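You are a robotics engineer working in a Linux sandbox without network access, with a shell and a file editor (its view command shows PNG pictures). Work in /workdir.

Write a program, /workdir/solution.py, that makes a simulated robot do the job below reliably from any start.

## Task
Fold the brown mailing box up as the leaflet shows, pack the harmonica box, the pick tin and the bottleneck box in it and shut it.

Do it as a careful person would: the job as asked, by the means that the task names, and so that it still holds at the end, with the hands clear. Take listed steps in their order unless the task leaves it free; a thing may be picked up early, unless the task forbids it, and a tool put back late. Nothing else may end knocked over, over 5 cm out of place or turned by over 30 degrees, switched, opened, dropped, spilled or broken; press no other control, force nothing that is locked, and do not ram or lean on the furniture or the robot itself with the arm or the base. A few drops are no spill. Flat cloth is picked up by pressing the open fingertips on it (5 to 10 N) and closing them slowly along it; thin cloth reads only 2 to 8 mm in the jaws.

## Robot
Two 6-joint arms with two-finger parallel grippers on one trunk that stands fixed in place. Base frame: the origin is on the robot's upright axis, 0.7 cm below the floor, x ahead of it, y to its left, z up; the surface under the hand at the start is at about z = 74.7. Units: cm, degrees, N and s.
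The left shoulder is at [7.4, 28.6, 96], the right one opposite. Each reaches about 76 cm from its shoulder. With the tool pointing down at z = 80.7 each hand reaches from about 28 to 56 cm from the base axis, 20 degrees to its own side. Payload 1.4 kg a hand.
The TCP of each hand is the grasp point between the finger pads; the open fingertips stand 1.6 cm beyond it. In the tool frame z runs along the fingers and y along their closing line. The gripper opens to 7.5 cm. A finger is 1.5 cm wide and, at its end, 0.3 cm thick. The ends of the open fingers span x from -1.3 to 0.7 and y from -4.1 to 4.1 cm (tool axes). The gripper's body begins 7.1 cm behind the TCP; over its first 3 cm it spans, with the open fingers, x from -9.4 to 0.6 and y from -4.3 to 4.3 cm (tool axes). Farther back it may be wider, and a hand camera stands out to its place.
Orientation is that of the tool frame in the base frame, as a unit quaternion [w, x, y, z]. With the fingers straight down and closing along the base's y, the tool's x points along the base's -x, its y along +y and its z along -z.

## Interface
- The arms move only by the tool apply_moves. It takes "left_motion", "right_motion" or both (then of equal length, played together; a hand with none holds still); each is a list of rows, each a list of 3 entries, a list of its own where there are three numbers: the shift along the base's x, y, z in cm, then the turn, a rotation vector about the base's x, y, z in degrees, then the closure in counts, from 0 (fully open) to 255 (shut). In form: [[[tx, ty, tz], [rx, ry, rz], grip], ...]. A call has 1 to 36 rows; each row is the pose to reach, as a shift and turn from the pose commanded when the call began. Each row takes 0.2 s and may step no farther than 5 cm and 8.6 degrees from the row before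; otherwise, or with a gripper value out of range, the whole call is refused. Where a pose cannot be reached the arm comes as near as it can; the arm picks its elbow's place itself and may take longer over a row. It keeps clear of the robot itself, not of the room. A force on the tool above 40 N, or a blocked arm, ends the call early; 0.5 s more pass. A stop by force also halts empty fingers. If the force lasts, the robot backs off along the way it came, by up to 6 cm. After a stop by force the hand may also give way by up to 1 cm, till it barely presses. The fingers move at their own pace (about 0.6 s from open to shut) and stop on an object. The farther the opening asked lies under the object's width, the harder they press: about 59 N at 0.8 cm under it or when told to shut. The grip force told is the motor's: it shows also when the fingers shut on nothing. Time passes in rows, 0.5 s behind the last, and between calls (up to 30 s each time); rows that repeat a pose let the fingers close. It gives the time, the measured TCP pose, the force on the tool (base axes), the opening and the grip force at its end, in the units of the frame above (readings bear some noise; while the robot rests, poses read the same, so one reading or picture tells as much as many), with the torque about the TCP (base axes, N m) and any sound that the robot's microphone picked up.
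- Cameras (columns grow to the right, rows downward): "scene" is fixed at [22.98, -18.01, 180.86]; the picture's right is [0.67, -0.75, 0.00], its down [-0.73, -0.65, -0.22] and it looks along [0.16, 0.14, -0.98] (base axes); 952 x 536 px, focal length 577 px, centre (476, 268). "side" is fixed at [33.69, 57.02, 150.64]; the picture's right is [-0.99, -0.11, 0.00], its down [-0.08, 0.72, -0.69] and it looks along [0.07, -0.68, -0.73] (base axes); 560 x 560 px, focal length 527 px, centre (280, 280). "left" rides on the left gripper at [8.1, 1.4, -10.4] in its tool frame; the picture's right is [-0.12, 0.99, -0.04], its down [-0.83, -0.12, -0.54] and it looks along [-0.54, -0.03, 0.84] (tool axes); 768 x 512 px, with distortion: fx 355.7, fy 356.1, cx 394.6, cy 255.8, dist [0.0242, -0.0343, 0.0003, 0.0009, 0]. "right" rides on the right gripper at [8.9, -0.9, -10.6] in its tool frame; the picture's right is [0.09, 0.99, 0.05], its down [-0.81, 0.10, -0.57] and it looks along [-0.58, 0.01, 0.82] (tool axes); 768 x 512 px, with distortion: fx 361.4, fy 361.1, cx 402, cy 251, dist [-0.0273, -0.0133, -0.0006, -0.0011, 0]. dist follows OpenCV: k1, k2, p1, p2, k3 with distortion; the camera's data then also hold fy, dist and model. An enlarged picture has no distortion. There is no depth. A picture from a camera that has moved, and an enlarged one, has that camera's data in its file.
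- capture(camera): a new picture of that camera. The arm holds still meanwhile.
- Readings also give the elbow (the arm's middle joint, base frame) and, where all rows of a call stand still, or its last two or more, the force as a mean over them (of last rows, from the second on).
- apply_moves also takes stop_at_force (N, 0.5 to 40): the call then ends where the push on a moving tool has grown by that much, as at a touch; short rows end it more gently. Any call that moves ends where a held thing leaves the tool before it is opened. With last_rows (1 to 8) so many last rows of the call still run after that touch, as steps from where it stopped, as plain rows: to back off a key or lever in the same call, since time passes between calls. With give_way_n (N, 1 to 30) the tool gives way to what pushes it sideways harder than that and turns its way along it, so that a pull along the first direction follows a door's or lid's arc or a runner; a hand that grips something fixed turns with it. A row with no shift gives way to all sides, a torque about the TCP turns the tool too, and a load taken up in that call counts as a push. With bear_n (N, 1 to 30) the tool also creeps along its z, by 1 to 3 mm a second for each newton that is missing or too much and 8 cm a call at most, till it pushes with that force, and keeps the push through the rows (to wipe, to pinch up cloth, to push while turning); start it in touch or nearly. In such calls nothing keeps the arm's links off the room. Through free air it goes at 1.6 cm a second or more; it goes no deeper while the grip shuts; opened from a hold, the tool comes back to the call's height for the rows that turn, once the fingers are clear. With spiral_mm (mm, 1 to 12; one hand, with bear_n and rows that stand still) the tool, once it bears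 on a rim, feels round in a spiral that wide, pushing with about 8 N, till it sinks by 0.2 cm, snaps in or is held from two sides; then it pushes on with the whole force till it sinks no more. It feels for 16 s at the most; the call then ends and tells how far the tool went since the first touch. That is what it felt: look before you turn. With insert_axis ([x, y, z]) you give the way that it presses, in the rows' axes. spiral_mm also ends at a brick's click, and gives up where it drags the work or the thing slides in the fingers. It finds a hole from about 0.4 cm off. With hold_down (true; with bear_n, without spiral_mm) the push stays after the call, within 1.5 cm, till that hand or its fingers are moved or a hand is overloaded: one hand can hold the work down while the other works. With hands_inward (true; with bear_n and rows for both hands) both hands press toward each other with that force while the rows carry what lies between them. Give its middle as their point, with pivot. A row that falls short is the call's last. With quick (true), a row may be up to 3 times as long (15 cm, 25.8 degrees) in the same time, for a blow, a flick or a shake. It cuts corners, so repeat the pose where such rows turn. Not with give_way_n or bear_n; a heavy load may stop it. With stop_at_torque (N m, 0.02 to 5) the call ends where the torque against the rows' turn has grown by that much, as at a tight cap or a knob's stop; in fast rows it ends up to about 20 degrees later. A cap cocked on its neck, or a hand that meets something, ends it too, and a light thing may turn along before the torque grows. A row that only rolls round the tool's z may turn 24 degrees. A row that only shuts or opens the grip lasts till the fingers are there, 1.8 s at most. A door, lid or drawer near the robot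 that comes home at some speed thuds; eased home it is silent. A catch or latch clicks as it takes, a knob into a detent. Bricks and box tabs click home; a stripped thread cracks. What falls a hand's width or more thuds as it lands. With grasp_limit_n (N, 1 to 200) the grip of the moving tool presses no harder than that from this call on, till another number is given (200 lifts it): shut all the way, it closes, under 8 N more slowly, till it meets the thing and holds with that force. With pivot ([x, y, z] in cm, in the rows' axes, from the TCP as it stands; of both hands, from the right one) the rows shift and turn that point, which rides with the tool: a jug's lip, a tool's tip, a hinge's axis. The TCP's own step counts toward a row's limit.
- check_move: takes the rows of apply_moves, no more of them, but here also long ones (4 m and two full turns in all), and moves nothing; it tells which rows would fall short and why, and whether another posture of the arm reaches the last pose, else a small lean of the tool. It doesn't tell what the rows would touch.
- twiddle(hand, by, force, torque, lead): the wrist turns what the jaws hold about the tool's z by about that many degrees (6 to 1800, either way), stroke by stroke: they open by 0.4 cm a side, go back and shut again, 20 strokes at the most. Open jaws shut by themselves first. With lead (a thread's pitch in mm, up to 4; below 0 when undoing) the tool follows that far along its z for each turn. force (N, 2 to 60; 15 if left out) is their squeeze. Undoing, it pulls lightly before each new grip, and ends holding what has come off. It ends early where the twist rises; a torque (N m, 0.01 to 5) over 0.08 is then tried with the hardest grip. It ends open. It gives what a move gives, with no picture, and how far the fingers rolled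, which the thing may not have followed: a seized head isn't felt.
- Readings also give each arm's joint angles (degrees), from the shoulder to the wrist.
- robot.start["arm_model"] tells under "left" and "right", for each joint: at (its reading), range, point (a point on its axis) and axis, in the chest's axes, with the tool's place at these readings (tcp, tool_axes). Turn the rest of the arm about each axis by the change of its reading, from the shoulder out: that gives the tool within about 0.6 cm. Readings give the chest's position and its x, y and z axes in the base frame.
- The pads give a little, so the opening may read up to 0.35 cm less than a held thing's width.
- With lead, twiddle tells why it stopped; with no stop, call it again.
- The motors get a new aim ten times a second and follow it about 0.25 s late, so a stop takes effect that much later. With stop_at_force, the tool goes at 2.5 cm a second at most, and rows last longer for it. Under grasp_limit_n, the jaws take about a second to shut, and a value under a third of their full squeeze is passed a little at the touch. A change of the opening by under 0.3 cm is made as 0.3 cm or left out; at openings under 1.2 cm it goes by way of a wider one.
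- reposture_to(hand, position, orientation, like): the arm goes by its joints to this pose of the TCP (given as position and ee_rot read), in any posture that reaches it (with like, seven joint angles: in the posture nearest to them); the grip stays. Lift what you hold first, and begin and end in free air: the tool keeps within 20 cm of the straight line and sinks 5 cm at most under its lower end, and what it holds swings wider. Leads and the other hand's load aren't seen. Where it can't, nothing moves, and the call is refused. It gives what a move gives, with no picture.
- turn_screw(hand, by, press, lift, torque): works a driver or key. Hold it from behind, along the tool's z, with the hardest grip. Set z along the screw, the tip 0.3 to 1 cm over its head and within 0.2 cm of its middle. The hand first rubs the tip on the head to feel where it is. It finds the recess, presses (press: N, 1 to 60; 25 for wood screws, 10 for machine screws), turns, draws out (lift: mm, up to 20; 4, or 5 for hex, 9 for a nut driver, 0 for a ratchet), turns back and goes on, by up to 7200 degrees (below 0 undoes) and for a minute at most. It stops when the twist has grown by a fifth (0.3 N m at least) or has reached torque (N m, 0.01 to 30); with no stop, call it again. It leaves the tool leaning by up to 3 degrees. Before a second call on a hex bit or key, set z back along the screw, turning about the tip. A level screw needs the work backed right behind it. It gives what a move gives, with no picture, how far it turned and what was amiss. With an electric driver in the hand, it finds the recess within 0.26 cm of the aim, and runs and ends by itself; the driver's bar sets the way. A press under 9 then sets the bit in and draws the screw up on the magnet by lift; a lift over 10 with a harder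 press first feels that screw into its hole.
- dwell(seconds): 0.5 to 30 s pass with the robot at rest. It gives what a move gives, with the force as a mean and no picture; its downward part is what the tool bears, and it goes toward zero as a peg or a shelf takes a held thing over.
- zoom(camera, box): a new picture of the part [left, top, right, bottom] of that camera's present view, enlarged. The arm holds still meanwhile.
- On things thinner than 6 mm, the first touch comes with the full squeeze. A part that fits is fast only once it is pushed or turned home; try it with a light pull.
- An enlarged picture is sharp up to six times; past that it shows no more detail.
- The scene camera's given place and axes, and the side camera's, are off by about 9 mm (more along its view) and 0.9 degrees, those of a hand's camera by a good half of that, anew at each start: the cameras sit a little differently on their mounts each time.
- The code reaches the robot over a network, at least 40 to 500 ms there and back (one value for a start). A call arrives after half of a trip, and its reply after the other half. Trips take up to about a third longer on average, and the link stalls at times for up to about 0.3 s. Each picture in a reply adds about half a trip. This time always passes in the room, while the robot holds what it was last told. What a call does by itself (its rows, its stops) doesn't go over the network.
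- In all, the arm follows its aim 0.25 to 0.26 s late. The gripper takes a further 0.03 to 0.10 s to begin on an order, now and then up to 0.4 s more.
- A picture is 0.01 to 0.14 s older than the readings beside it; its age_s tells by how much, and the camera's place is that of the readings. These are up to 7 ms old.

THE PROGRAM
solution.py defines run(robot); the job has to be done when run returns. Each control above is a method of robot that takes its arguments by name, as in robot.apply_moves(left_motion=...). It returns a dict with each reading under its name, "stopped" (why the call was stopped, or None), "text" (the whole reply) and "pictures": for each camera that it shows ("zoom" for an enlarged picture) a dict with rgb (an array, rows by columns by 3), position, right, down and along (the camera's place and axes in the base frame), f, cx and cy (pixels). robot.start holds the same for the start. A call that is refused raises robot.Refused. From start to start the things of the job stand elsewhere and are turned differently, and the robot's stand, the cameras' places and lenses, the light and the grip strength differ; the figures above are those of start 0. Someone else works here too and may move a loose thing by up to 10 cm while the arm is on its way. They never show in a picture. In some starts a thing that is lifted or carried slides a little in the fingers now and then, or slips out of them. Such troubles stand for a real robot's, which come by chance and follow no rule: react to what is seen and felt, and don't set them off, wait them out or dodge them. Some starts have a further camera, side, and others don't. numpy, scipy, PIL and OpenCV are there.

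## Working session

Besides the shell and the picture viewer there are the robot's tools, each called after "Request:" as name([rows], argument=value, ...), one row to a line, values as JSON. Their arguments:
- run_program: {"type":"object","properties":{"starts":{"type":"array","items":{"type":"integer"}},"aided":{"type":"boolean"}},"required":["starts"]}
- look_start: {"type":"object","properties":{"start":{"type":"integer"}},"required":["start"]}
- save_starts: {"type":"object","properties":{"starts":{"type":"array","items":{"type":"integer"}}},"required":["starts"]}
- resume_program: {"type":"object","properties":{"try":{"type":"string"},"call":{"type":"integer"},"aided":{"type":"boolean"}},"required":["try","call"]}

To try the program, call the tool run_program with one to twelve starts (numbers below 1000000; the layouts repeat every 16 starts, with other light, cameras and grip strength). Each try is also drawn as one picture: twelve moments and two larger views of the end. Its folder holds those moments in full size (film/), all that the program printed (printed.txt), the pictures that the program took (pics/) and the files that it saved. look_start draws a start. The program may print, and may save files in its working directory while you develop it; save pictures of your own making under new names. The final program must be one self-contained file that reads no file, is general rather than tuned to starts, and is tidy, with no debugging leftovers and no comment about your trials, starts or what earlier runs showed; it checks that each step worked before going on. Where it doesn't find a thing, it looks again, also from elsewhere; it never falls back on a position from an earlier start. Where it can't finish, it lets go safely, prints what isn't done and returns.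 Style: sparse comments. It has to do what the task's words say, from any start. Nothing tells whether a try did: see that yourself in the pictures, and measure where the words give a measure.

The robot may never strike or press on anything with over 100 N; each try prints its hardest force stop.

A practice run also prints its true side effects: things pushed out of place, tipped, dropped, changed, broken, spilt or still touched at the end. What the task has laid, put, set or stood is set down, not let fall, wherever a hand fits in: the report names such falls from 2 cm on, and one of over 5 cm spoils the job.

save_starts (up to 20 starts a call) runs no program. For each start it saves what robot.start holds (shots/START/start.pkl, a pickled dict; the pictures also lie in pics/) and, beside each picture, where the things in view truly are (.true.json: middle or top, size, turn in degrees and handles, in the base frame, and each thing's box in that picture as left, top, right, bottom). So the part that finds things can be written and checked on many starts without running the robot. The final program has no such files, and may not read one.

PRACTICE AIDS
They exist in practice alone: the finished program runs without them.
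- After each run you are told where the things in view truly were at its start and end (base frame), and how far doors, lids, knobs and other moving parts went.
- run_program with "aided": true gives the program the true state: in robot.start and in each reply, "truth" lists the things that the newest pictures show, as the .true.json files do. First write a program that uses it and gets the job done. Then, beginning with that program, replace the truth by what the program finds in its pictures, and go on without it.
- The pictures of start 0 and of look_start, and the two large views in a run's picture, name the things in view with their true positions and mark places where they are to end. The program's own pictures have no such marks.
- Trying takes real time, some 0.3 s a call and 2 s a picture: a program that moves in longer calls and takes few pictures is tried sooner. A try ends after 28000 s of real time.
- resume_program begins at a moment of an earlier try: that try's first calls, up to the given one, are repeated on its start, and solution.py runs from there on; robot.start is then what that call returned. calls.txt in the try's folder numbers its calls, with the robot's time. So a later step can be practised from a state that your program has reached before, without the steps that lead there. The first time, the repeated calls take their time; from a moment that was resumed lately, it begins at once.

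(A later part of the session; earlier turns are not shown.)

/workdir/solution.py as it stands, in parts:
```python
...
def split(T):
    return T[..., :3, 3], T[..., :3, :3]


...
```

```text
truly, parts that move: brown mailing box front wall turns from 90 (shut) to 0 (open) degrees: -0 at the start, -0 to 93.6 on the way, 89.5 at the end; brown mailing box wall top turns from 90 (shut) to 0 (open) degrees: -0 at the start, -0.1 to 97.2 on the way, 80.8 at the end; brown mailing box right side turns from 90 (shut) to 0 (open) degrees: 0 at the start, 0 to 137.1 on the way, 89.6 at the end; brown mailing box right front ear turns from 90 (shut) to 0 (open) degrees: -0 at the start, -5.3 to 130.5 on the way, 89.6 at the end; brown mailing box left side turns from 90 (shut) to 0 (open) degrees: 0 at the start, 0 to 142.1 on the way, 89.6 at the end; brown mailing box inner wall turns from 90 (shut) to 0 (open) degrees: 0 at the start, 0 to 106.7 on the way, 98.2 at the end; brown mailing box left front ear turns from 90 (shut) to 0 (open) degrees: -0 at the start, -16.7 to 131.7 on the way, 89.6 at the end; brown mailing box back wall turns from 90 (shut) to 0 (open) degrees: -0 at the start, -2.5 to 90.5 on the way, 87.7 at the end

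start 12819: the program ran to its end; ended at 1169 s after 590 calls; force stops 0; side effects: none; picture: runs/122_start12819/film.png
truly, at the start (base frame, cm): brown mailing box middle [27.4, 21.3, 73.4], turned -179.0 degrees; harmonica box middle [50.4, -8.1, 75.3], turned 7.0 degrees; brown mailing box inside top [27.4, 21.1, 73.6], turned -179.0 degrees; pick tin middle [50.8, 0.4, 75.4], turned 170.0 degrees; bottleneck box middle [52.4, 7.9, 75.6], turned 130.0 degrees; teal band t-shirt middle [27.7, -44.7, 76.4], its own corners (two of the hem, then the upper outer ends) [[19.8, -45.3, 73.4], [27.0, -44.3, 73.4], [32.8, -54.4, 73.4], [22.0, -37.1, 73.4]], the middle of its top edge [36.1, -46.7, 73.8], 20% lying open; brown mailing box back wall middle [27.5, 9.5, 73.4], turned to -0.0 degrees (shut 90.0, open 0.0); brown mailing box left side middle [38.6, 21.4, 73.4], turned to 0.0 degrees (shut 90.0, open 0.0); brown mailing box right side middle [16.1, 21.1, 73.4], turned to 0.0 degrees (shut 90.0, open 0.0); brown mailing box left back ear middle [38.7, 9.7, 73.4], turned to 0.0 degrees (shut 90.0, open 0.0); brown mailing box front wall middle [27.2, 33.0, 73.4], turned to -0.0 degrees (shut 90.0, open 0.0); brown mailing box right back ear middle [16.3, 9.5, 73.4], turned to 0.0 degrees (shut 90.0, open 0.0); brown mailing box wall top middle [27.2, 35.9, 73.4], turned to -0.0 degrees (shut 90.0, open 0.0); brown mailing box left front ear middle [38.4, 33.2, 73.4], turned to -0.0 degrees (shut 90.0, open 0.0); brown mailing box right front ear middle [16.0, 32.9, 73.4], turned to -0.0 degrees (shut 90.0, open 0.0); brown mailing box lid middle [27.7, -1.7, 73.4], turned to 0.0 degrees (shut 90.0, open 0.0)
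truly, at the end (base frame, cm): brown mailing box middle [32.2, 3.8, 73.4], turned -176.0 degrees; harmonica box middle [36.3, 3.8, 74.7], turned 94.0 degrees; brown mailing box inside top [32.2, 3.6, 73.6], turned -176.0 degrees; pick tin middle [29.8, -0.7, 74.7], turned 143.0 degrees; bottleneck box middle [29.1, 7.1, 75.0], turned 64.0 degrees; teal band t-shirt middle [27.7, -44.7, 76.4], its own corners (two of the hem, then the upper outer ends) [[19.8, -45.3, 73.4], [27.0, -44.3, 73.4], [32.8, -54.4, 73.4], [22.0, -37.1, 73.4]], the middle of its top edge [36.1, -46.7, 73.8], 20% lying open; folded teal t-shirt middle [53.8, -47.1, 76.2]; folded teal t-shirt middle [53.6, -46.3, 74.2]
truly, parts that move: brown mailing box back wall turns from 90 (shut) to 0 (open) degrees: -0 at the start, -2.4 to 90.5 on the way, 87.7 at the end; brown mailing box left side turns from 90 (shut) to 0 (open) degrees: 0 at the start, 0 to 143.9 on the way, 89.6 at the end; brown mailing box right side turns from 90 (shut) to 0 (open) degrees: 0 at the start, 0 to 138.4 on the way, 89.6 at the end; brown mailing box left back ear turns from 90 (shut) to 0 (open) degrees: 0 at the start, -21.5 to 151.9 on the way, 89.7 at the end; brown mailing box front wall turns from 90 (shut) to 0 (open) degrees: -0 at the start, -0 to 93.5 on the way, 89.5 at the end; brown mailing box right back ear turns from 90 (shut) to 0 (open) degrees: 0 at the start, -7.9 to 151.1 on the way, 89.9 at the end; brown mailing box wall top turns from 90 (shut) to 0 (open) degrees: -0 at the start, -0 to 97.1 on the way, 79.4 at the end; brown mailing box left front ear turns from 90 (shut) to 0 (open) degrees: -0 at the start, -21.5 to 131.9 on the way, 89.6 at the end

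start 12820: the program ran to its end; ended at 949 s after 505 calls; force stops 0; side effects: none; picture: runs/122_start12820/film.png
truly, at the start (base frame, cm): brown mailing box middle [43.3, 5.6, 73.6], turned -5.0 degrees; harmonica box middle [54.2, -22.6, 75.6], turned -37.0 degrees; brown mailing box inside top [43.3, 5.8, 73.8], turned -5.0 degrees; pick tin middle [53.0, -32.1, 75.4], turned 121.0 degrees; bottleneck box middle [48.2, -37.4, 75.8], turned 154.0 degrees; teal band t-shirt middle [25.5, -53.4, 76.6], its own corners (two of the hem, then the upper outer ends) [[17.6, -53.0, 73.6], [24.9, -52.9, 73.6], [29.4, -63.7, 73.6], [20.9, -45.1, 73.6]], the middle of its top edge [33.6, -56.5, 74.0], 20% lying open; brown mailing box left side middle [32.1, 6.5, 73.6], turned to 0.0 degrees (shut 90.0, open 0.0); brown mailing box left front ear middle [31.1, -5.2, 73.6], turned to -0.0 degrees (shut 90.0, open 0.0); brown mailing box left back ear middle [33.1, 18.2, 73.6], turned to 0.0 degrees (shut 90.0, open 0.0); brown mailing box front wall middle [42.3, -6.1, 73.6], turned to -0.0 degrees (shut 90.0, open 0.0); brown mailing box wall top middle [42.1, -8.9, 73.6], turned to -0.0 degrees (shut 90.0, open 0.0); brown mailing box inner wall middle [41.8, -11.8, 73.6], turned to -0.0 degrees (shut 90.0, open 0.0); brown mailing box back wall middle [44.2, 17.3, 73.6], turned to -0.0 degrees (shut 90.0, open 0.0); brown mailing box right side middle [54.4, 4.7, 73.6], turned to 0.0 degrees (shut 90.0, open 0.0); brown mailing box left lid wing middle [35.0, 29.6, 73.6], turned to 0.0 degrees (shut 90.0, open 0.0); brown mailing box right front ear middle [53.5, -7.0, 73.6], turned to -0.0 degrees (shut 90.0, open 0.0)
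truly, at the end (base frame, cm): brown mailing box middle [41.5, -3.8, 73.6], turned -1.0 degrees; harmonica box middle [41.2, 0.3, 75.1], turned 0.0 degrees; brown mailing box inside top [41.5, -3.7, 73.8], turned -1.0 degrees; pick tin middle [36.9, -6.2, 74.9], turned 61.0 degrees; bottleneck box middle [44.5, -6.5, 75.2], turned -91.0 degrees; teal band t-shirt middle [25.5, -53.4, 76.6], its own corners (two of the hem, then the upper outer ends) [[17.6, -53.0, 73.6], [24.9, -52.9, 73.6], [29.4, -63.7, 73.6], [20.9, -45.1, 73.6]], the middle of its top edge [33.6, -56.5, 74.0], 20% lying open; folded teal t-shirt middle [54.7, -59.4, 76.4]; folded teal t-shirt middle [53.8, -59.3, 74.4]
truly, parts that move: brown mailing box left side turns from 90 (shut) to 0 (open) degrees: 0 at the start, 0 to 140.3 on the way, 89.6 at the end; brown mailing box left front ear turns from 90 (shut) to 0 (open) degrees: -0 at the start, -11.9 to 131.6 on the way, 89.6 at the end; brown mailing box left back ear turns from 90 (shut) to 0 (open) degrees: 0 at the start, -11.9 to 150.8 on the way, 89.8 at the end; brown mailing box front wall turns from 90 (shut) to 0 (open) degrees: -0 at the start, -0 to 93.2 on the way, 89.5 at the end; brown mailing box wall top turns from 90 (shut) to 0 (open) degrees: -0 at the start, -0 to 97.6 on the way, 80.4 at the end; brown mailing box inner wall turns from 90 (shut) to 0 (open) degrees: -0 at the start, -0 to 111.2 on the way, 98.7 at the end; brown mailing box back wall turns from 90 (shut) to 0 (open) degrees: -0 at the start, -2.6 to 90.5 on the way, 87.7 at the end; brown mailing box right side turns from 90 (shut) to 0 (open) degrees: 0 at the start, 0 to 146.5 on the way, 89.8 at the end

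start 12821: the program ran to its end; ended at 1012 s after 560 calls; force stops 0; side effects: none; picture: runs/122_start12821/film.png
truly, at the start (base frame, cm): brown mailing box middle [45.8, 26.3, 73.3], turned 28.0 degrees; harmonica box middle [64.6, 2.2, 75.2], turned 137.0 degrees; brown mailing box inside top [45.8, 26.5, 73.5], turned 28.0 degrees; pick tin middle [61.9, -6.6, 75.1], turned -110.0 degrees; bottleneck box middle [54.8, -8.4, 75.6], turned 73.0 degrees; brown mailing box left side middle [36.0, 21.0, 73.3], turned to 0.0 degrees (shut 90.0, open 0.0); brown mailing box left back ear middle [30.5, 31.3, 73.3], turned to 0.0 degrees (shut 90.0, open 0.0); brown mailing box back wall middle [40.3, 36.7, 73.3], turned to -0.0 degrees (shut 90.0, open 0.0); brown mailing box left front ear middle [41.5, 10.7, 73.3], turned to -0.0 degrees (shut 90.0, open 0.0); brown mailing box left lid wing middle [25.9, 42.0, 73.3], turned to 0.0 degrees (shut 90.0, open 0.0); brown mailing box front wall middle [51.4, 16.0, 73.3], turned to -0.0 degrees (shut 90.0, open 0.0); brown mailing box lid middle [35.0, 46.6, 73.3], turned to 0.0 degrees (shut 90.0, open 0.0); order board middle [60.1, -4.6, 73.6], turned -41.0 degrees; brown mailing box wall top middle [52.7, 13.5, 73.3], turned to -0.0 degrees (shut 90.0, open 0.0); brown mailing box inner wall middle [54.1, 10.9, 73.3], turned to -0.0 degrees (shut 90.0, open 0.0); brown mailing box right side middle [55.7, 31.6, 73.3], turned to 0.0 degrees (shut 90.0, open 0.0)
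truly, at the end (base frame, cm): brown mailing box middle [38.2, -3.4, 73.3], turned -8.0 degrees; harmonica box middle [39.0, 0.7, 74.6], turned 171.0 degrees; brown mailing box inside top [38.2, -3.2, 73.5], turned -8.0 degrees; pick tin middle [33.7, -5.8, 74.5], turned -29.0 degrees; bottleneck box middle [40.7, -6.8, 75.0], turned 82.0 degrees; teal band t-shirt middle [44.8, -38.9, 76.3], its own corners (two of the hem, then the upper outer ends) [[37.0, -40.1, 73.3], [44.1, -38.6, 73.3], [50.6, -48.3, 73.3], [38.7, -31.7, 73.3]], the middle of its top edge [53.4, -40.5, 73.7], 20% lying open
truly, parts that move: brown mailing box left side turns from 90 (shut) to 0 (open) degrees: 0 at the start, 0 to 139.5 on the way, 89.6 at the end; brown mailing box left back ear turns from 90 (shut) to 0 (open) degrees: 0 at the start, -10.2 to 151.2 on the way, 90 at the end; brown mailing box back wall turns from 90 (shut) to 0 (open) degrees: -0 at the start, -2.5 to 90.5 on the way, 87.7 at the end; brown mailing box left front ear turns from 90 (shut) to 0 (open) degrees: -0 at the start, -10.2 to 131 on the way, 89.6 at the end; brown mailing box left lid wing turns from 90 (shut) to 0 (open) degrees: 0 at the start, 0 to 157.3 on the way, 93 at the end; brown mailing box front wall turns from 90 (shut) to 0 (open) degrees: -0 at the start, -0 to 93.3 on the way, 89.5 at the end; brown mailing box lid turns from 90 (shut) to 0 (open) degrees: 0 at the start, -1.1 to 94.4 on the way, 94.4 at the end; brown mailing box wall top turns from 90 (shut) to 0 (open) degrees: -0 at the start, -0 to 97.4 on the way, 80.2 at the end

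start 12822: the program ran to its end; ended at 1126 s after 600 calls; force stops 0; side effects: none; picture: runs/122_start12822/film.png
truly, at the start (base frame, cm): brown mailing box middle [41.5, 11.0, 75.0], turned 147.0 degrees; harmonica box middle [71.6, -26.1, 77.0], turned -93.0 degrees; brown mailing box inside top [41.4, 10.8, 75.1], turned 147.0 degrees; pick tin middle [65.5, -30.9, 76.9], turned -159.0 degrees; bottleneck box middle [57.6, -28.3, 77.2], turned -118.0 degrees; teal band t-shirt middle [32.2, -49.1, 78.0], its own corners (two of the hem, then the upper outer ends) [[24.3, -48.6, 75.0], [31.6, -48.7, 75.0], [36.0, -59.5, 74.9], [27.7, -40.8, 74.9]], the middle of its top edge [40.3, -52.3, 75.3], 20% lying open; brown mailing box right back ear middle [25.8, 7.4, 75.0], turned to 0.0 degrees (shut 90.0, open 0.0); brown mailing box back wall middle [35.1, 1.2, 75.0], turned to -0.0 degrees (shut 90.0, open 0.0); brown mailing box right lid wing middle [20.2, -2.8, 75.0], turned to 0.0 degrees (shut 90.0, open 0.0); brown mailing box right side middle [32.2, 17.2, 75.0], turned to 0.0 degrees (shut 90.0, open 0.0); brown mailing box lid middle [28.9, -8.2, 75.0], turned to -0.0 degrees (shut 90.0, open 0.0); brown mailing box left back ear middle [44.5, -4.9, 75.0], turned to 0.0 degrees (shut 90.0, open 0.0); brown mailing box left lid wing middle [37.2, -14.1, 75.0], turned to 0.0 degrees (shut 90.0, open 0.0); brown mailing box right front ear middle [38.6, 27.0, 75.0], turned to -0.0 degrees (shut 90.0, open 0.0); brown mailing box lid flap middle [23.0, -17.1, 75.0], turned to 0.0 degrees (shut 90.0, open 0.0); brown mailing box left side middle [50.9, 4.8, 75.0], turned to -0.0 degrees (shut 90.0, open 0.0)
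truly, at the end (base frame, cm): brown mailing box middle [40.2, 3.4, 75.0], turned 173.0 degrees; harmonica box middle [39.9, -1.1, 76.3], turned 174.0 degrees; brown mailing box inside top [40.1, 3.3, 75.1], turned 173.0 degrees; pick tin middle [36.3, 6.1, 76.3], turned 165.0 degrees; bottleneck box middle [43.6, 5.9, 76.6], turned -97.0 degrees; teal band t-shirt middle [32.3, -49.0, 78.0], its own corners (two of the hem, then the upper outer ends) [[24.3, -48.6, 75.0], [31.6, -48.7, 75.0], [36.0, -59.5, 74.9], [27.7, -40.8, 74.9]], the middle of its top edge [40.3, -52.4, 75.3], 20% lying open
truly, parts that move: brown mailing box right back ear turns from 90 (shut) to 0 (open) degrees: 0 at the start, -14.3 to 151 on the way, 89.9 at the end; brown mailing box back wall turns from 90 (shut) to 0 (open) degrees: -0 at the start, -2.5 to 90.5 on the way, 87.7 at the end; brown mailing box right lid wing turns from 90 (shut) to 0 (open) degrees: 0 at the start, 0 to 153.6 on the way, 91 at the end; brown mailing box right side turns from 90 (shut) to 0 (open) degrees: 0 at the start, 0 to 141.5 on the way, 89.6 at the end; brown mailing box lid turns from 90 (shut) to 0 (open) degrees: -0 at the start, -1.8 to 94.5 on the way, 94.5 at the end; brown mailing box left back ear turns from 90 (shut) to 0 (open) degrees: 0 at the start, -14.6 to 151.6 on the way, 89.9 at the end; brown mailing box left lid wing turns from 90 (shut) to 0 (open) degrees: 0 at the start, 0 to 158 on the way, 93.4 at the end; brown mailing box right front ear turns from 90 (shut) to 0 (open) degrees: -0 at the start, -14.3 to 131.2 on the way, 89.6 at the end

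start 12825: the program ran to its end; ended at 1553 s after 651 calls; force stops 1, the hardest at 40 N; side effects: none; picture: runs/122_start12825/film.png
truly, at the start (base frame, cm): brown mailing box middle [39.7, 15.1, 75.1], turned -166.0 degrees; harmonica box middle [67.7, 13.6, 77.0], turned -152.0 degrees; brown mailing box inside top [39.7, 15.0, 75.2], turned -166.0 degrees; pick tin middle [67.9, 7.5, 77.0], turned -119.0 degrees; bottleneck box middle [65.2, -0.6, 77.2], turned -57.0 degrees; brown mailing box front wall middle [36.9, 26.5, 75.1], turned to -0.0 degrees (shut 90.0, open 0.0); brown mailing box right front ear middle [26.0, 23.9, 75.1], turned to -0.0 degrees (shut 90.0, open 0.0); brown mailing box right back ear middle [31.6, 1.1, 75.1], turned to 0.0 degrees (shut 90.0, open 0.0); brown mailing box wall top middle [36.2, 29.3, 75.1], turned to -0.0 degrees (shut 90.0, open 0.0); brown mailing box right lid wing middle [35.3, -9.9, 75.1], turned to 0.0 degrees (shut 90.0, open 0.0); brown mailing box right side middle [28.8, 12.5, 75.1], turned to 0.0 degrees (shut 90.0, open 0.0); brown mailing box inner wall middle [35.6, 32.1, 75.1], turned to 0.0 degrees (shut 90.0, open 0.0); brown mailing box left front ear middle [47.8, 29.2, 75.1], turned to -0.0 degrees (shut 90.0, open 0.0); brown mailing box back wall middle [42.5, 3.7, 75.1], turned to -0.0 degrees (shut 90.0, open 0.0); brown mailing box lid middle [45.1, -7.1, 75.1], turned to 0.0 degrees (shut 90.0, open 0.0); brown mailing box left side middle [50.6, 17.8, 75.1], turned to 0.0 degrees (shut 90.0, open 0.0)
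truly, at the end (base frame, cm): brown mailing box middle [45.7, 11.3, 75.1], turned 176.0 degrees; harmonica box middle [44.3, 7.5, 76.4], turned 176.0 degrees; brown mailing box inside top [45.7, 11.1, 75.2], turned 176.0 degrees; pick tin middle [49.3, 13.6, 76.4], turned -153.0 degrees; bottleneck box middle [42.6, 14.5, 76.6], turned 25.0 degrees; teal band t-shirt middle [43.2, -45.3, 78.1], its own corners (two of the hem, then the upper outer ends) [[35.3, -46.0, 75.1], [42.5, -45.0, 75.0], [48.4, -55.1, 75.0], [37.5, -37.8, 75.0]], the middle of its top edge [51.6, -47.4, 75.4], 20% lying open
truly, parts that move: brown mailing box front wall turns from 90 (shut) to 0 (open) degrees: -0 at the start, -0 to 93.1 on the way, 89.5 at the end; brown mailing box right front ear turns from 90 (shut) to 0 (open) degrees: -0 at the start, -11.8 to 130.9 on the way, 89.6 at the end; brown mailing box right back ear turns from 90 (shut) to 0 (open) degrees: 0 at the start, -11.8 to 151 on the way, 89.8 at the end; brown mailing box wall top turns from 90 (shut) to 0 (open) degrees: -0 at the start, -0 to 98.1 on the way, 81.7 at the end; brown mailing box right lid wing turns from 90 (shut) to 0 (open) degrees: 0 at the start, 0 to 152.2 on the way, 90.5 at the end; brown mailing box right side turns from 90 (shut) to 0 (open) degrees: 0 at the start, 0 to 140.2 on the way, 89.6 at the end; brown mailing box inner wall turns from 90 (shut) to 0 (open) degrees: 0 at the start, 0 to 105.9 on the way, 97.4 at the end; brown mailing box left front ear turns from 90 (shut) to 0 (open) degrees: -0 at the start, -23.7 to 131.3 on the way, 89.6 at the end
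```

```bash
cd /workdir && cmp solution.py old/final_122.py && echo same && wc solution.py && cat ends.py && cat sh.py && ls runs | grep '^122_' && ls runs/122_start12817 runs/122_start12817/pics | head -150
```

```text
same
  2297  14021 114175 solution.py
import sys,glob
from PIL import Image,ImageDraw
ds=sorted(glob.glob(f'/workdir/runs/{sys.argv[1]}_*'))
o=Image.new('RGB',(4*390,((len(ds)+3)//4)*300))
for k,d in enumerate(ds):
    fs=sorted(glob.glob(d+'/pics/*.png'))
    f=[f for f in fs if 'left' in f or 'right' in f][-1] if len(sys.argv)>2 else sorted(glob.glob(d+'/film/*.png'))[-1]
    im=Image.open(f).convert('RGB'); w,h=im.size
    im=im.crop((int(w*.2),int(h*.22),int(w*.8),int(h*.96))).resize((390,300)); ImageDraw.Draw(im).text((4,4),d.split('_')[-1],fill='white')
    o.paste(im,((k%4)*390,(k//4)*300))
o.save('/workdir/tmp/v.png')
"""sh.py RUN cols n n n...: a run's own pictures"""
import cv2,numpy as np,glob,sys
d=sorted(glob.glob(f'/workdir/runs/{sys.argv[1]}*'))[0]+'/pics/'; c=int(sys.argv[2]); ns=list(map(int,sys.argv[3:])); W=1500//c
def g(n):
    f=glob.glob(d+'%03d_*.png'%n)[0]; im=cv2.imread(f)
    h,w=im.shape[:2]
    if 'zoom' in f: im=im[h//6:h*5//6+h//8,w//7:w*6//7]
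    im=cv2.resize(im,(W,W*5//6)); cv2.putText(im,f.split('/')[-1],(5,20),0,0.6,(255,0,0),2); return im
ims=[g(n) for n in ns]; ims+=[0*ims[0]]*(-len(ims)%c)
cv2.imwrite('/workdir/tmp/v.png',np.vstack([np.hstack(ims[i:i+c]) for i in range(0,len(ims),c)]))
122_start12812
122_start12813
122_start12814
122_start12815
122_start12816
122_start12817
122_start12818
122_start12819
122_start12820
122_start12821
122_start12822
122_start12825
runs/122_start12817:
calls.txt
film
film.png
pics
printed.txt
solution.py

runs/122_start12817/pics:
000_left.json
000_left.png
000_right.json
000_right.png
000_scene.json
000_scene.png
000_side.json
000_side.png
004_scene.json
004_scene.png
005_zoom.json
005_zoom.png
006_zoom.json
006_zoom.png
009_zoom.json
009_zoom.png
010_zoom.json
010_zoom.png
011_left.json
011_left.png
016_right.json
016_right.png
017_zoom.json
017_zoom.png
018_right.json
018_right.png
020_right.json
020_right.png
021_zoom.json
021_zoom.png
022_right.json
022_right.png
025_right.json
025_right.png
029_left.json
029_left.png
030_zoom.json
030_zoom.png
031_left.json
031_left.png
034_left.json
034_left.png
035_zoom.json
035_zoom.png
036_left.json
036_left.png
039_left.json
039_left.png
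042_zoom.json
042_zoom.png
043_zoom.json
043_zoom.png
044_zoom.json
044_zoom.png
045_zoom.json
045_zoom.png
046_zoom.json
046_zoom.png
047_zoom.json
047_zoom.png
048_zoom.json
048_zoom.png
050_zoom.json
050_zoom.png
053_left.json
053_left.png
063_zoom.json
063_zoom.png
064_zoom.json
064_zoom.png
065_left.json
065_left.png
068_left.json
068_left.png
077_zoom.json
077_zoom.png
078_zoom.json
078_zoom.png
079_left.json
079_left.png
082_left.json
082_left.png
094_zoom.json
094_zoom.png
095_zoom.json
095_zoom.png
096_left.json
096_left.png
099_left.json
099_left.png
109_zoom.json
109_zoom.png
110_zoom.json
110_zoom.png
111_left.json
111_left.png
113_left.json
113_left.png
124_zoom.json
124_zoom.png
125_zoom.json
125_zoom.png
126_left.json
126_left.png
129_left.json
129_left.png
137_zoom.json
137_zoom.png
138_zoom.json
138_zoom.png
139_left.json
139_left.png
143_right.json
143_right.png
152_zoom.json
152_zoom.png
153_zoom.json
153_zoom.png
154_right.json
154_right.png
157_right.json
157_right.png
169_zoom.json
169_zoom.png
170_zoom.json
170_zoom.png
171_right.json
171_right.png
174_right.json
174_right.png
184_zoom.json
184_zoom.png
185_zoom.json
185_zoom.png
186_right.json
186_right.png
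188_left.json
188_left.png
200_zoom.json
200_zoom.png
201_zoom.json
```

View /workdir/runs/122_start12817/film.png

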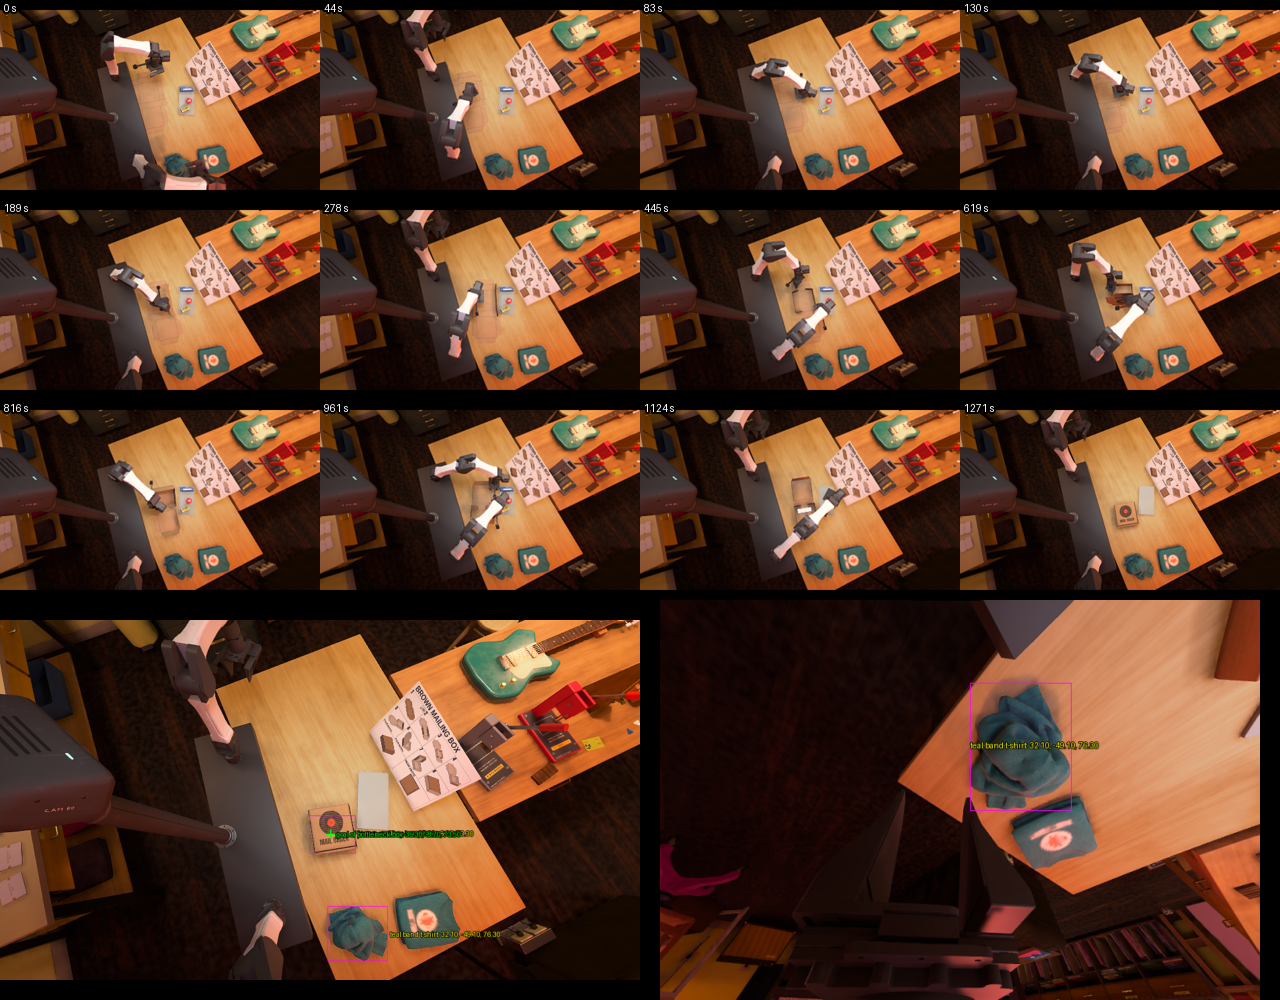

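```bash
cd /workdir && ls runs/122_start12817/pics | grep png | tail -60 | tr '\n' ' '; echo; cat runs/122_start12817/printed.txt | tail -30; tail -130 runs/122_start12817/calls.txt | cut -c1-170
```

```text
547_zoom.png 548_zoom.png 549_right.png 552_zoom.png 553_zoom.png 554_right.png 556_zoom.png 557_zoom.png 558_zoom.png 559_zoom.png 560_zoom.png 561_zoom.png 562_zoom.png 564_zoom.png 565_zoom.png 566_zoom.png 567_zoom.png 568_zoom.png 570_left.png 571_zoom.png 579_zoom.png 580_zoom.png 581_left.png 587_zoom.png 588_zoom.png 589_left.png 590_zoom.png 591_zoom.png 592_left.png 595_right.png 596_zoom.png 604_zoom.png 605_zoom.png 606_right.png 612_zoom.png 613_zoom.png 614_right.png 615_zoom.png 616_zoom.png 617_right.png 619_right.png 620_zoom.png 628_zoom.png 629_zoom.png 630_right.png 637_zoom.png 638_zoom.png 639_right.png 640_zoom.png 641_zoom.png 642_right.png 646_right.png 647_left.png 670_zoom.png 671_zoom.png 672_right.png 675_zoom.png 676_zoom.png 677_zoom.png 678_zoom.png 
495 1048.8 s zoom
496 1049.1 s zoom
497 1049.4 s capture
498 1052.2 s apply_moves
499 1053.5 s apply_moves
500 1053.7 s zoom
501 1054.0 s zoom
502 1054.3 s capture
503 1060.4 s apply_moves
504 1060.6 s zoom
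505 1060.8 s zoom
506 1062.9 s zoom
507 1063.2 s zoom
508 1065.3 s zoom
509 1065.6 s zoom
510 1067.7 s zoom
511 1069.2 s zoom
512 1070.7 s zoom
513 1071.0 s zoom
514 1071.3 s zoom
515 1073.0 s zoom
516 1079.7 s apply_moves
517 1079.9 s capture
518 1081.2 s zoom
519 1083.8 s apply_moves
520 1084.7 s apply_moves
521 1085.5 s apply_moves
522 1087.0 s apply_moves
523 1090.9 s apply_moves
524 1092.6 s apply_moves
525 1095.4 s apply_moves
526 1095.5 s zoom
527 1095.8 s zoom
528 1096.1 s capture
529 1098.2 s apply_moves
530 1099.1 s apply_moves
531 1102.0 s apply_moves
532 1103.3 s apply_moves
533 1105.0 s apply_moves
534 1105.1 s zoom
535 1105.4 s zoom
536 1105.7 s capture
537 1107.2 s zoom
538 1108.5 s zoom
539 1109.6 s capture
540 1116.0 s apply_moves
541 1122.2 s apply_moves
542 1122.3 s capture
543 1122.7 s zoom
544 1124.2 s apply_moves
545 1125.0 s apply_moves
546 1126.3 s apply_moves
547 1130.0 s apply_moves
548 1131.7 s apply_moves
549 1134.8 s apply_moves
550 1135.0 s zoom
551 1135.3 s zoom
552 1135.5 s capture
553 1138.0 s apply_moves
554 1138.8 s apply_moves
555 1141.7 s apply_moves
556 1143.0 s apply_moves
557 1144.7 s apply_moves
558 1144.9 s zoom
559 1145.2 s zoom
560 1145.5 s capture
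561 1147.2 s zoom
562 1147.5 s zoom
563 1147.8 s capture
564 1152.3 s apply_moves
565 1152.5 s capture
566 1153.8 s zoom
567 1156.2 s apply_moves
568 1157.0 s apply_moves
569 1157.9 s apply_moves
570 1159.4 s apply_moves
571 1163.5 s apply_moves
572 1165.1 s apply_moves
573 1166.7 s apply_moves
574 1166.8 s zoom
575 1167.1 s zoom
576 1167.4 s capture
577 1169.8 s apply_moves
578 1170.7 s apply_moves
579 1171.5 s apply_moves
580 1174.9 s apply_moves
581 1176.2 s apply_moves
582 1177.9 s apply_moves
583 1178.1 s zoom
584 1178.4 s zoom
585 1178.7 s capture
586 1180.4 s zoom
587 1181.9 s zoom
588 1183.4 s capture
589 1188.2 s apply_moves
590 1189.5 s apply_moves
591 1189.7 s capture
592 1190.1 s capture
593 1192.6 s apply_moves
594 1197.9 s apply_moves
595 1200.2 s apply_moves
596 1202.9 s apply_moves
597 1204.8 s apply_moves
598 1206.1 s apply_moves
599 1207.0 s apply_moves
600 1207.9 s apply_moves
601 1210.0 s apply_moves
602 1210.9 s apply_moves
603 1212.8 s apply_moves
604 1213.8 s apply_moves
605 1215.7 s apply_moves
606 1218.2 s apply_moves
607 1220.8 s apply_moves
608 1229.5 s dwell
609 1232.0 s apply_moves
610 1234.3 s apply_moves
611 1235.2 s apply_moves
612 1236.3 s apply_moves
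613 1241.4 s apply_moves
614 1243.6 s apply_moves
615 1243.8 s zoom
616 1244.1 s zoom
617 1244.4 s capture
618 1267.2 s apply_moves
619 1267.4 s zoom
620 1267.6 s zoom
621 1268.6 s zoom
622 1268.9 s zoom
623 1270.5 s apply_moves
624 1271.4 s apply_moves
```

```bash
cd /workdir && python3 ends.py 122 && cp tmp/v.png tmp/ends122.png; for d in runs/122_*; do echo "== $d"; cmp $d/solution.py solution.py; cat $d/printed.txt | tail -5 | cut -c1-250; done
```

```text
== runs/122_start12812
== runs/122_start12813
== runs/122_start12814
== runs/122_start12815
== runs/122_start12816
== runs/122_start12817
== runs/122_start12818
== runs/122_start12819
== runs/122_start12820
== runs/122_start12821
== runs/122_start12822
== runs/122_start12825
```

```bash
cd /workdir && python3 sh.py 122_start12817 3 637 638 639 640 646 647 675 676 677
```

```text
(no output)
```

View /workdir/tmp/v.png

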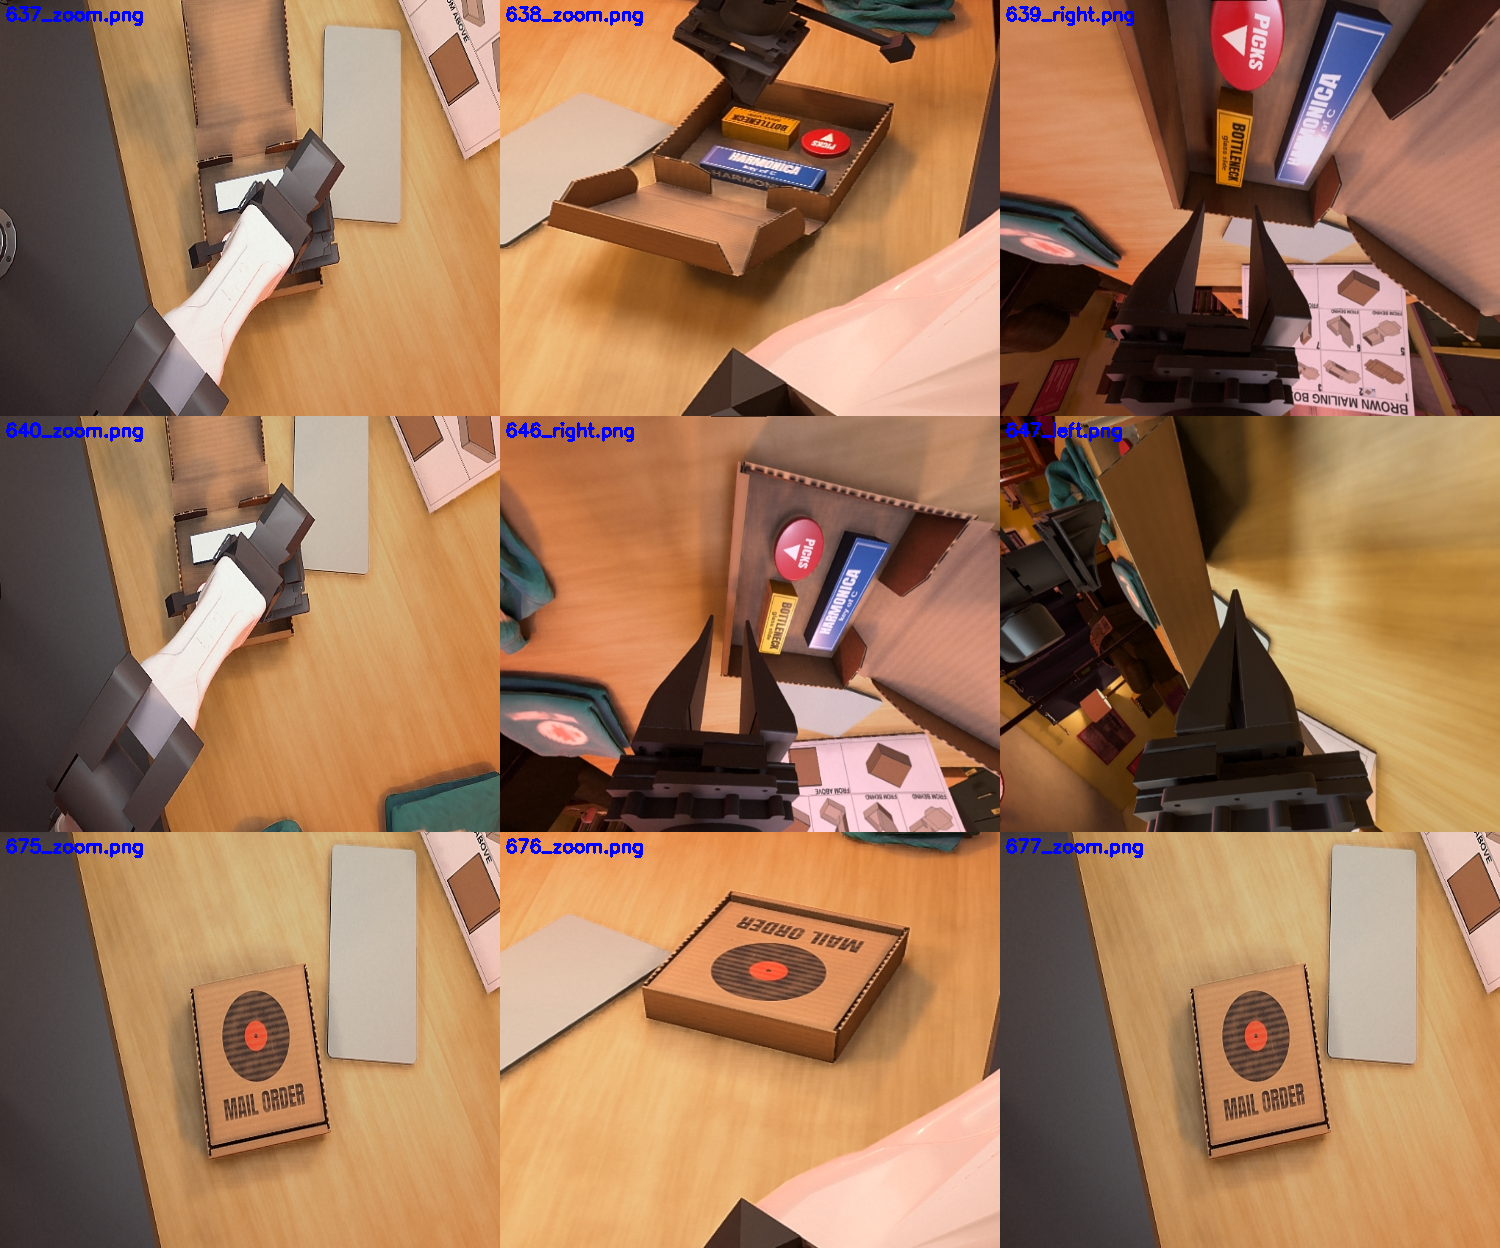

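View /workdir/tmp/ends122.png

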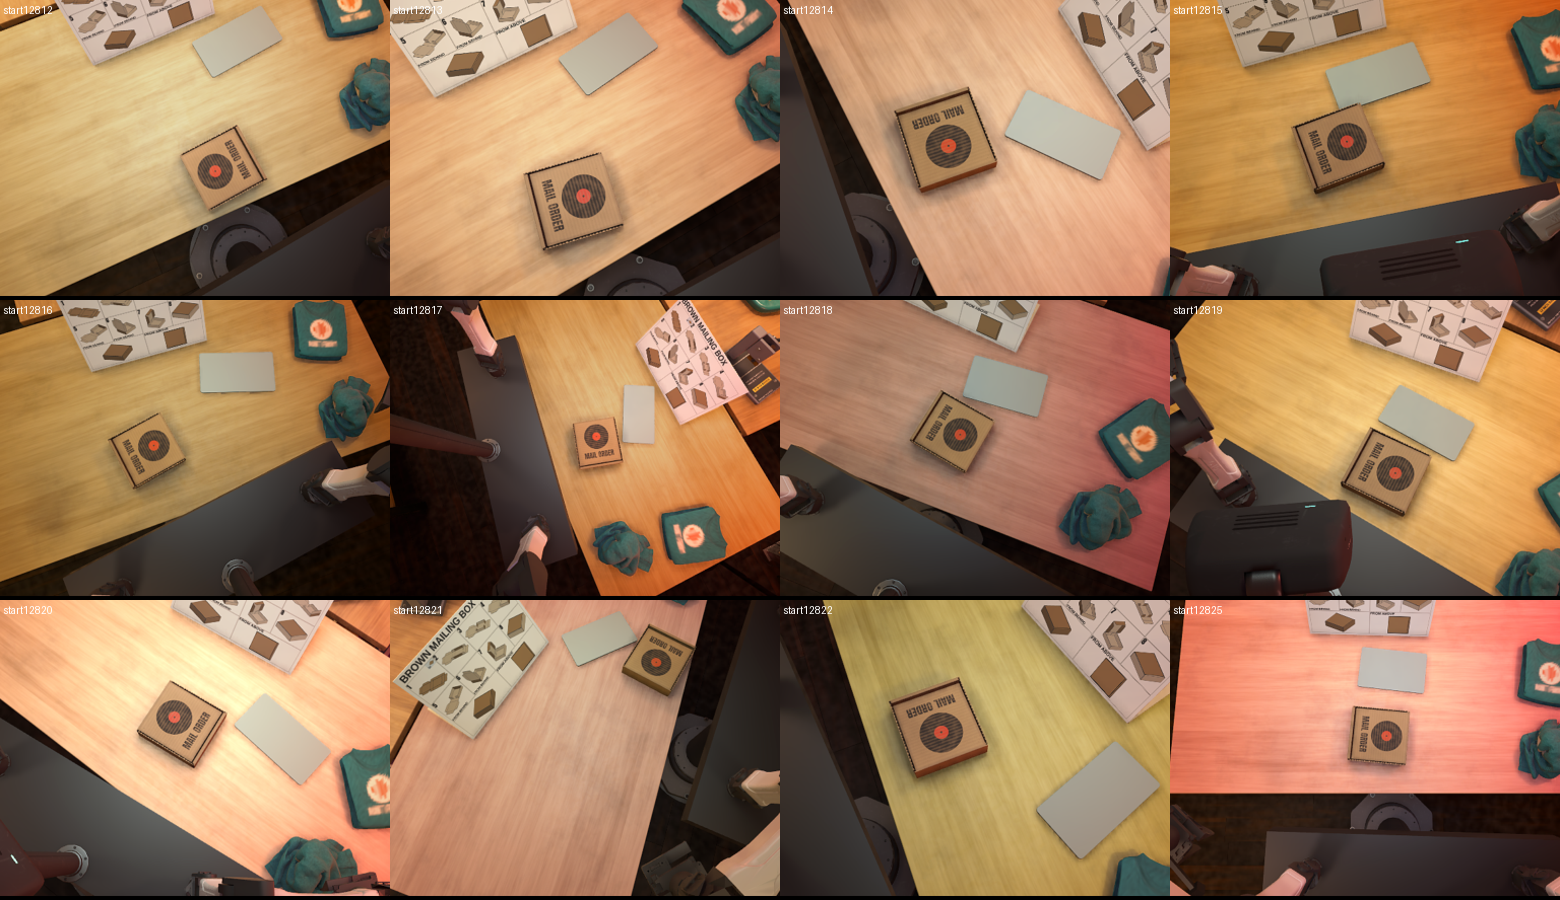

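```bash
cd /workdir && for s in 12812 12814 12818 12825; do echo == $s; awk '{$1="";$2="";$3="";print}' runs/122_start$s/calls.txt | sort | uniq -c; ls runs/122_start$s; done
cat > /tmp/inside.py <<'E'
import glob,cv2,numpy as np
ims=[]
for d in sorted(glob.glob('/workdir/runs/122_*')):
    fs=sorted(glob.glob(d+'/pics/*.png'),key=lambda f:int(f.split('/')[-1].split('_')[0]))
    hs=[f for f in fs if f.endswith(('left.png','right.png'))]
    f=hs[-3]
    im=cv2.resize(cv2.imread(f),(400,267)); cv2.putText(im,d[-5:]+' '+f.split('/')[-1],(5,18),0,0.55,(255,255,255),2); ims.append(im)
cv2.imwrite('/workdir/tmp/inside122.png',np.vstack([np.hstack(ims[i:i+4]) for i in range(0,12,4)]))
E
python3 /tmp/inside.py; grep -nE "truth|open\(|pickle|imwrite|np\.save|start ?[0-9]{2,}" solution.py | head; grep -c '#' solution.py; grep -n "print(" solution.py
```

```text
== 12812
    331    apply_moves
     83    capture
     12    dwell
      2    reposture_to
    117    zoom
calls.txt
film
film.png
pics
printed.txt
solution.py
== 12814
    335    apply_moves
     85    capture
     12    dwell
      2    reposture_to
    120    zoom
calls.txt
film
film.png
pics
printed.txt
solution.py
== 12818
    365    apply_moves
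     92    capture
     12    dwell
      7    reposture_to
    126    zoom
calls.txt
film
film.png
pics
printed.txt
solution.py
== 12825
    394    apply_moves
     99    capture
     12    dwell
      4    reposture_to
    142    zoom
calls.txt
film
film.png
pics
printed.txt
solution.py
13
2296:        print('Not done: %s (%s).' % (', '.join(name for name, _ in todo), trouble))
```

View /workdir/tmp/inside122.png

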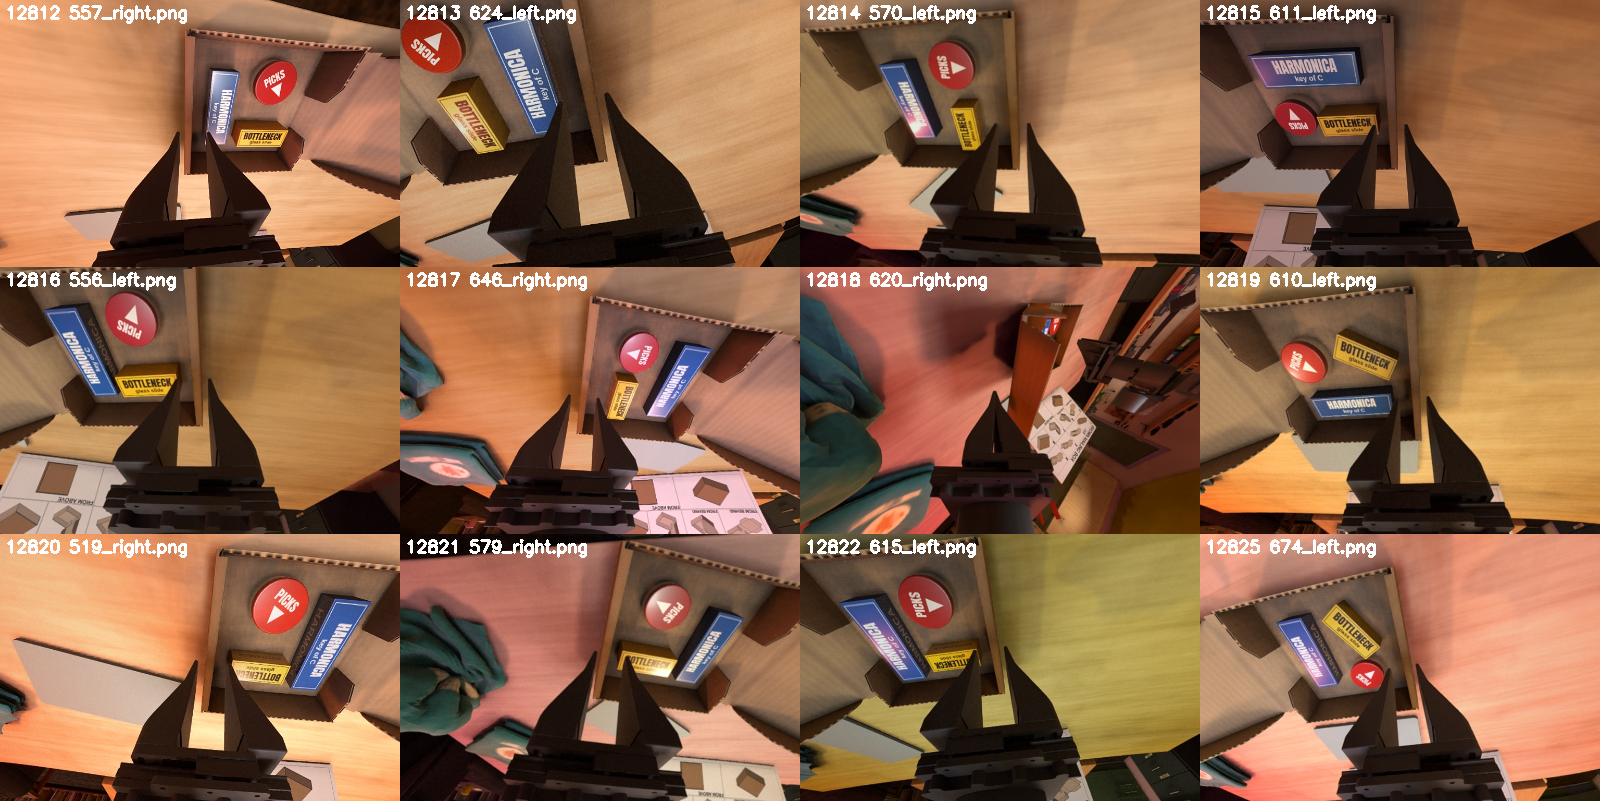

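```bash
cd /workdir && ls runs/122_start12818/pics | grep png | sort -n | tail -18 | tr '\n' ' '; python3 sh.py 122_start12818 3 $(ls runs/122_start12818/pics | grep png | sort -n | cut -d_ -f1 | awk '$1<=620' | tail -4 | head -3) $(ls runs/122_start12818/pics | grep png | sort -n | cut -d_ -f1 | tail -3)
```

```text
607_zoom.png 608_left.png 609_zoom.png 610_zoom.png 611_left.png 615_left.png 616_right.png 617_zoom.png 619_zoom.png 620_right.png 621_right.png 647_zoom.png 648_zoom.png 649_left.png 651_zoom.png 652_zoom.png 653_zoom.png 654_zoom.png 
```

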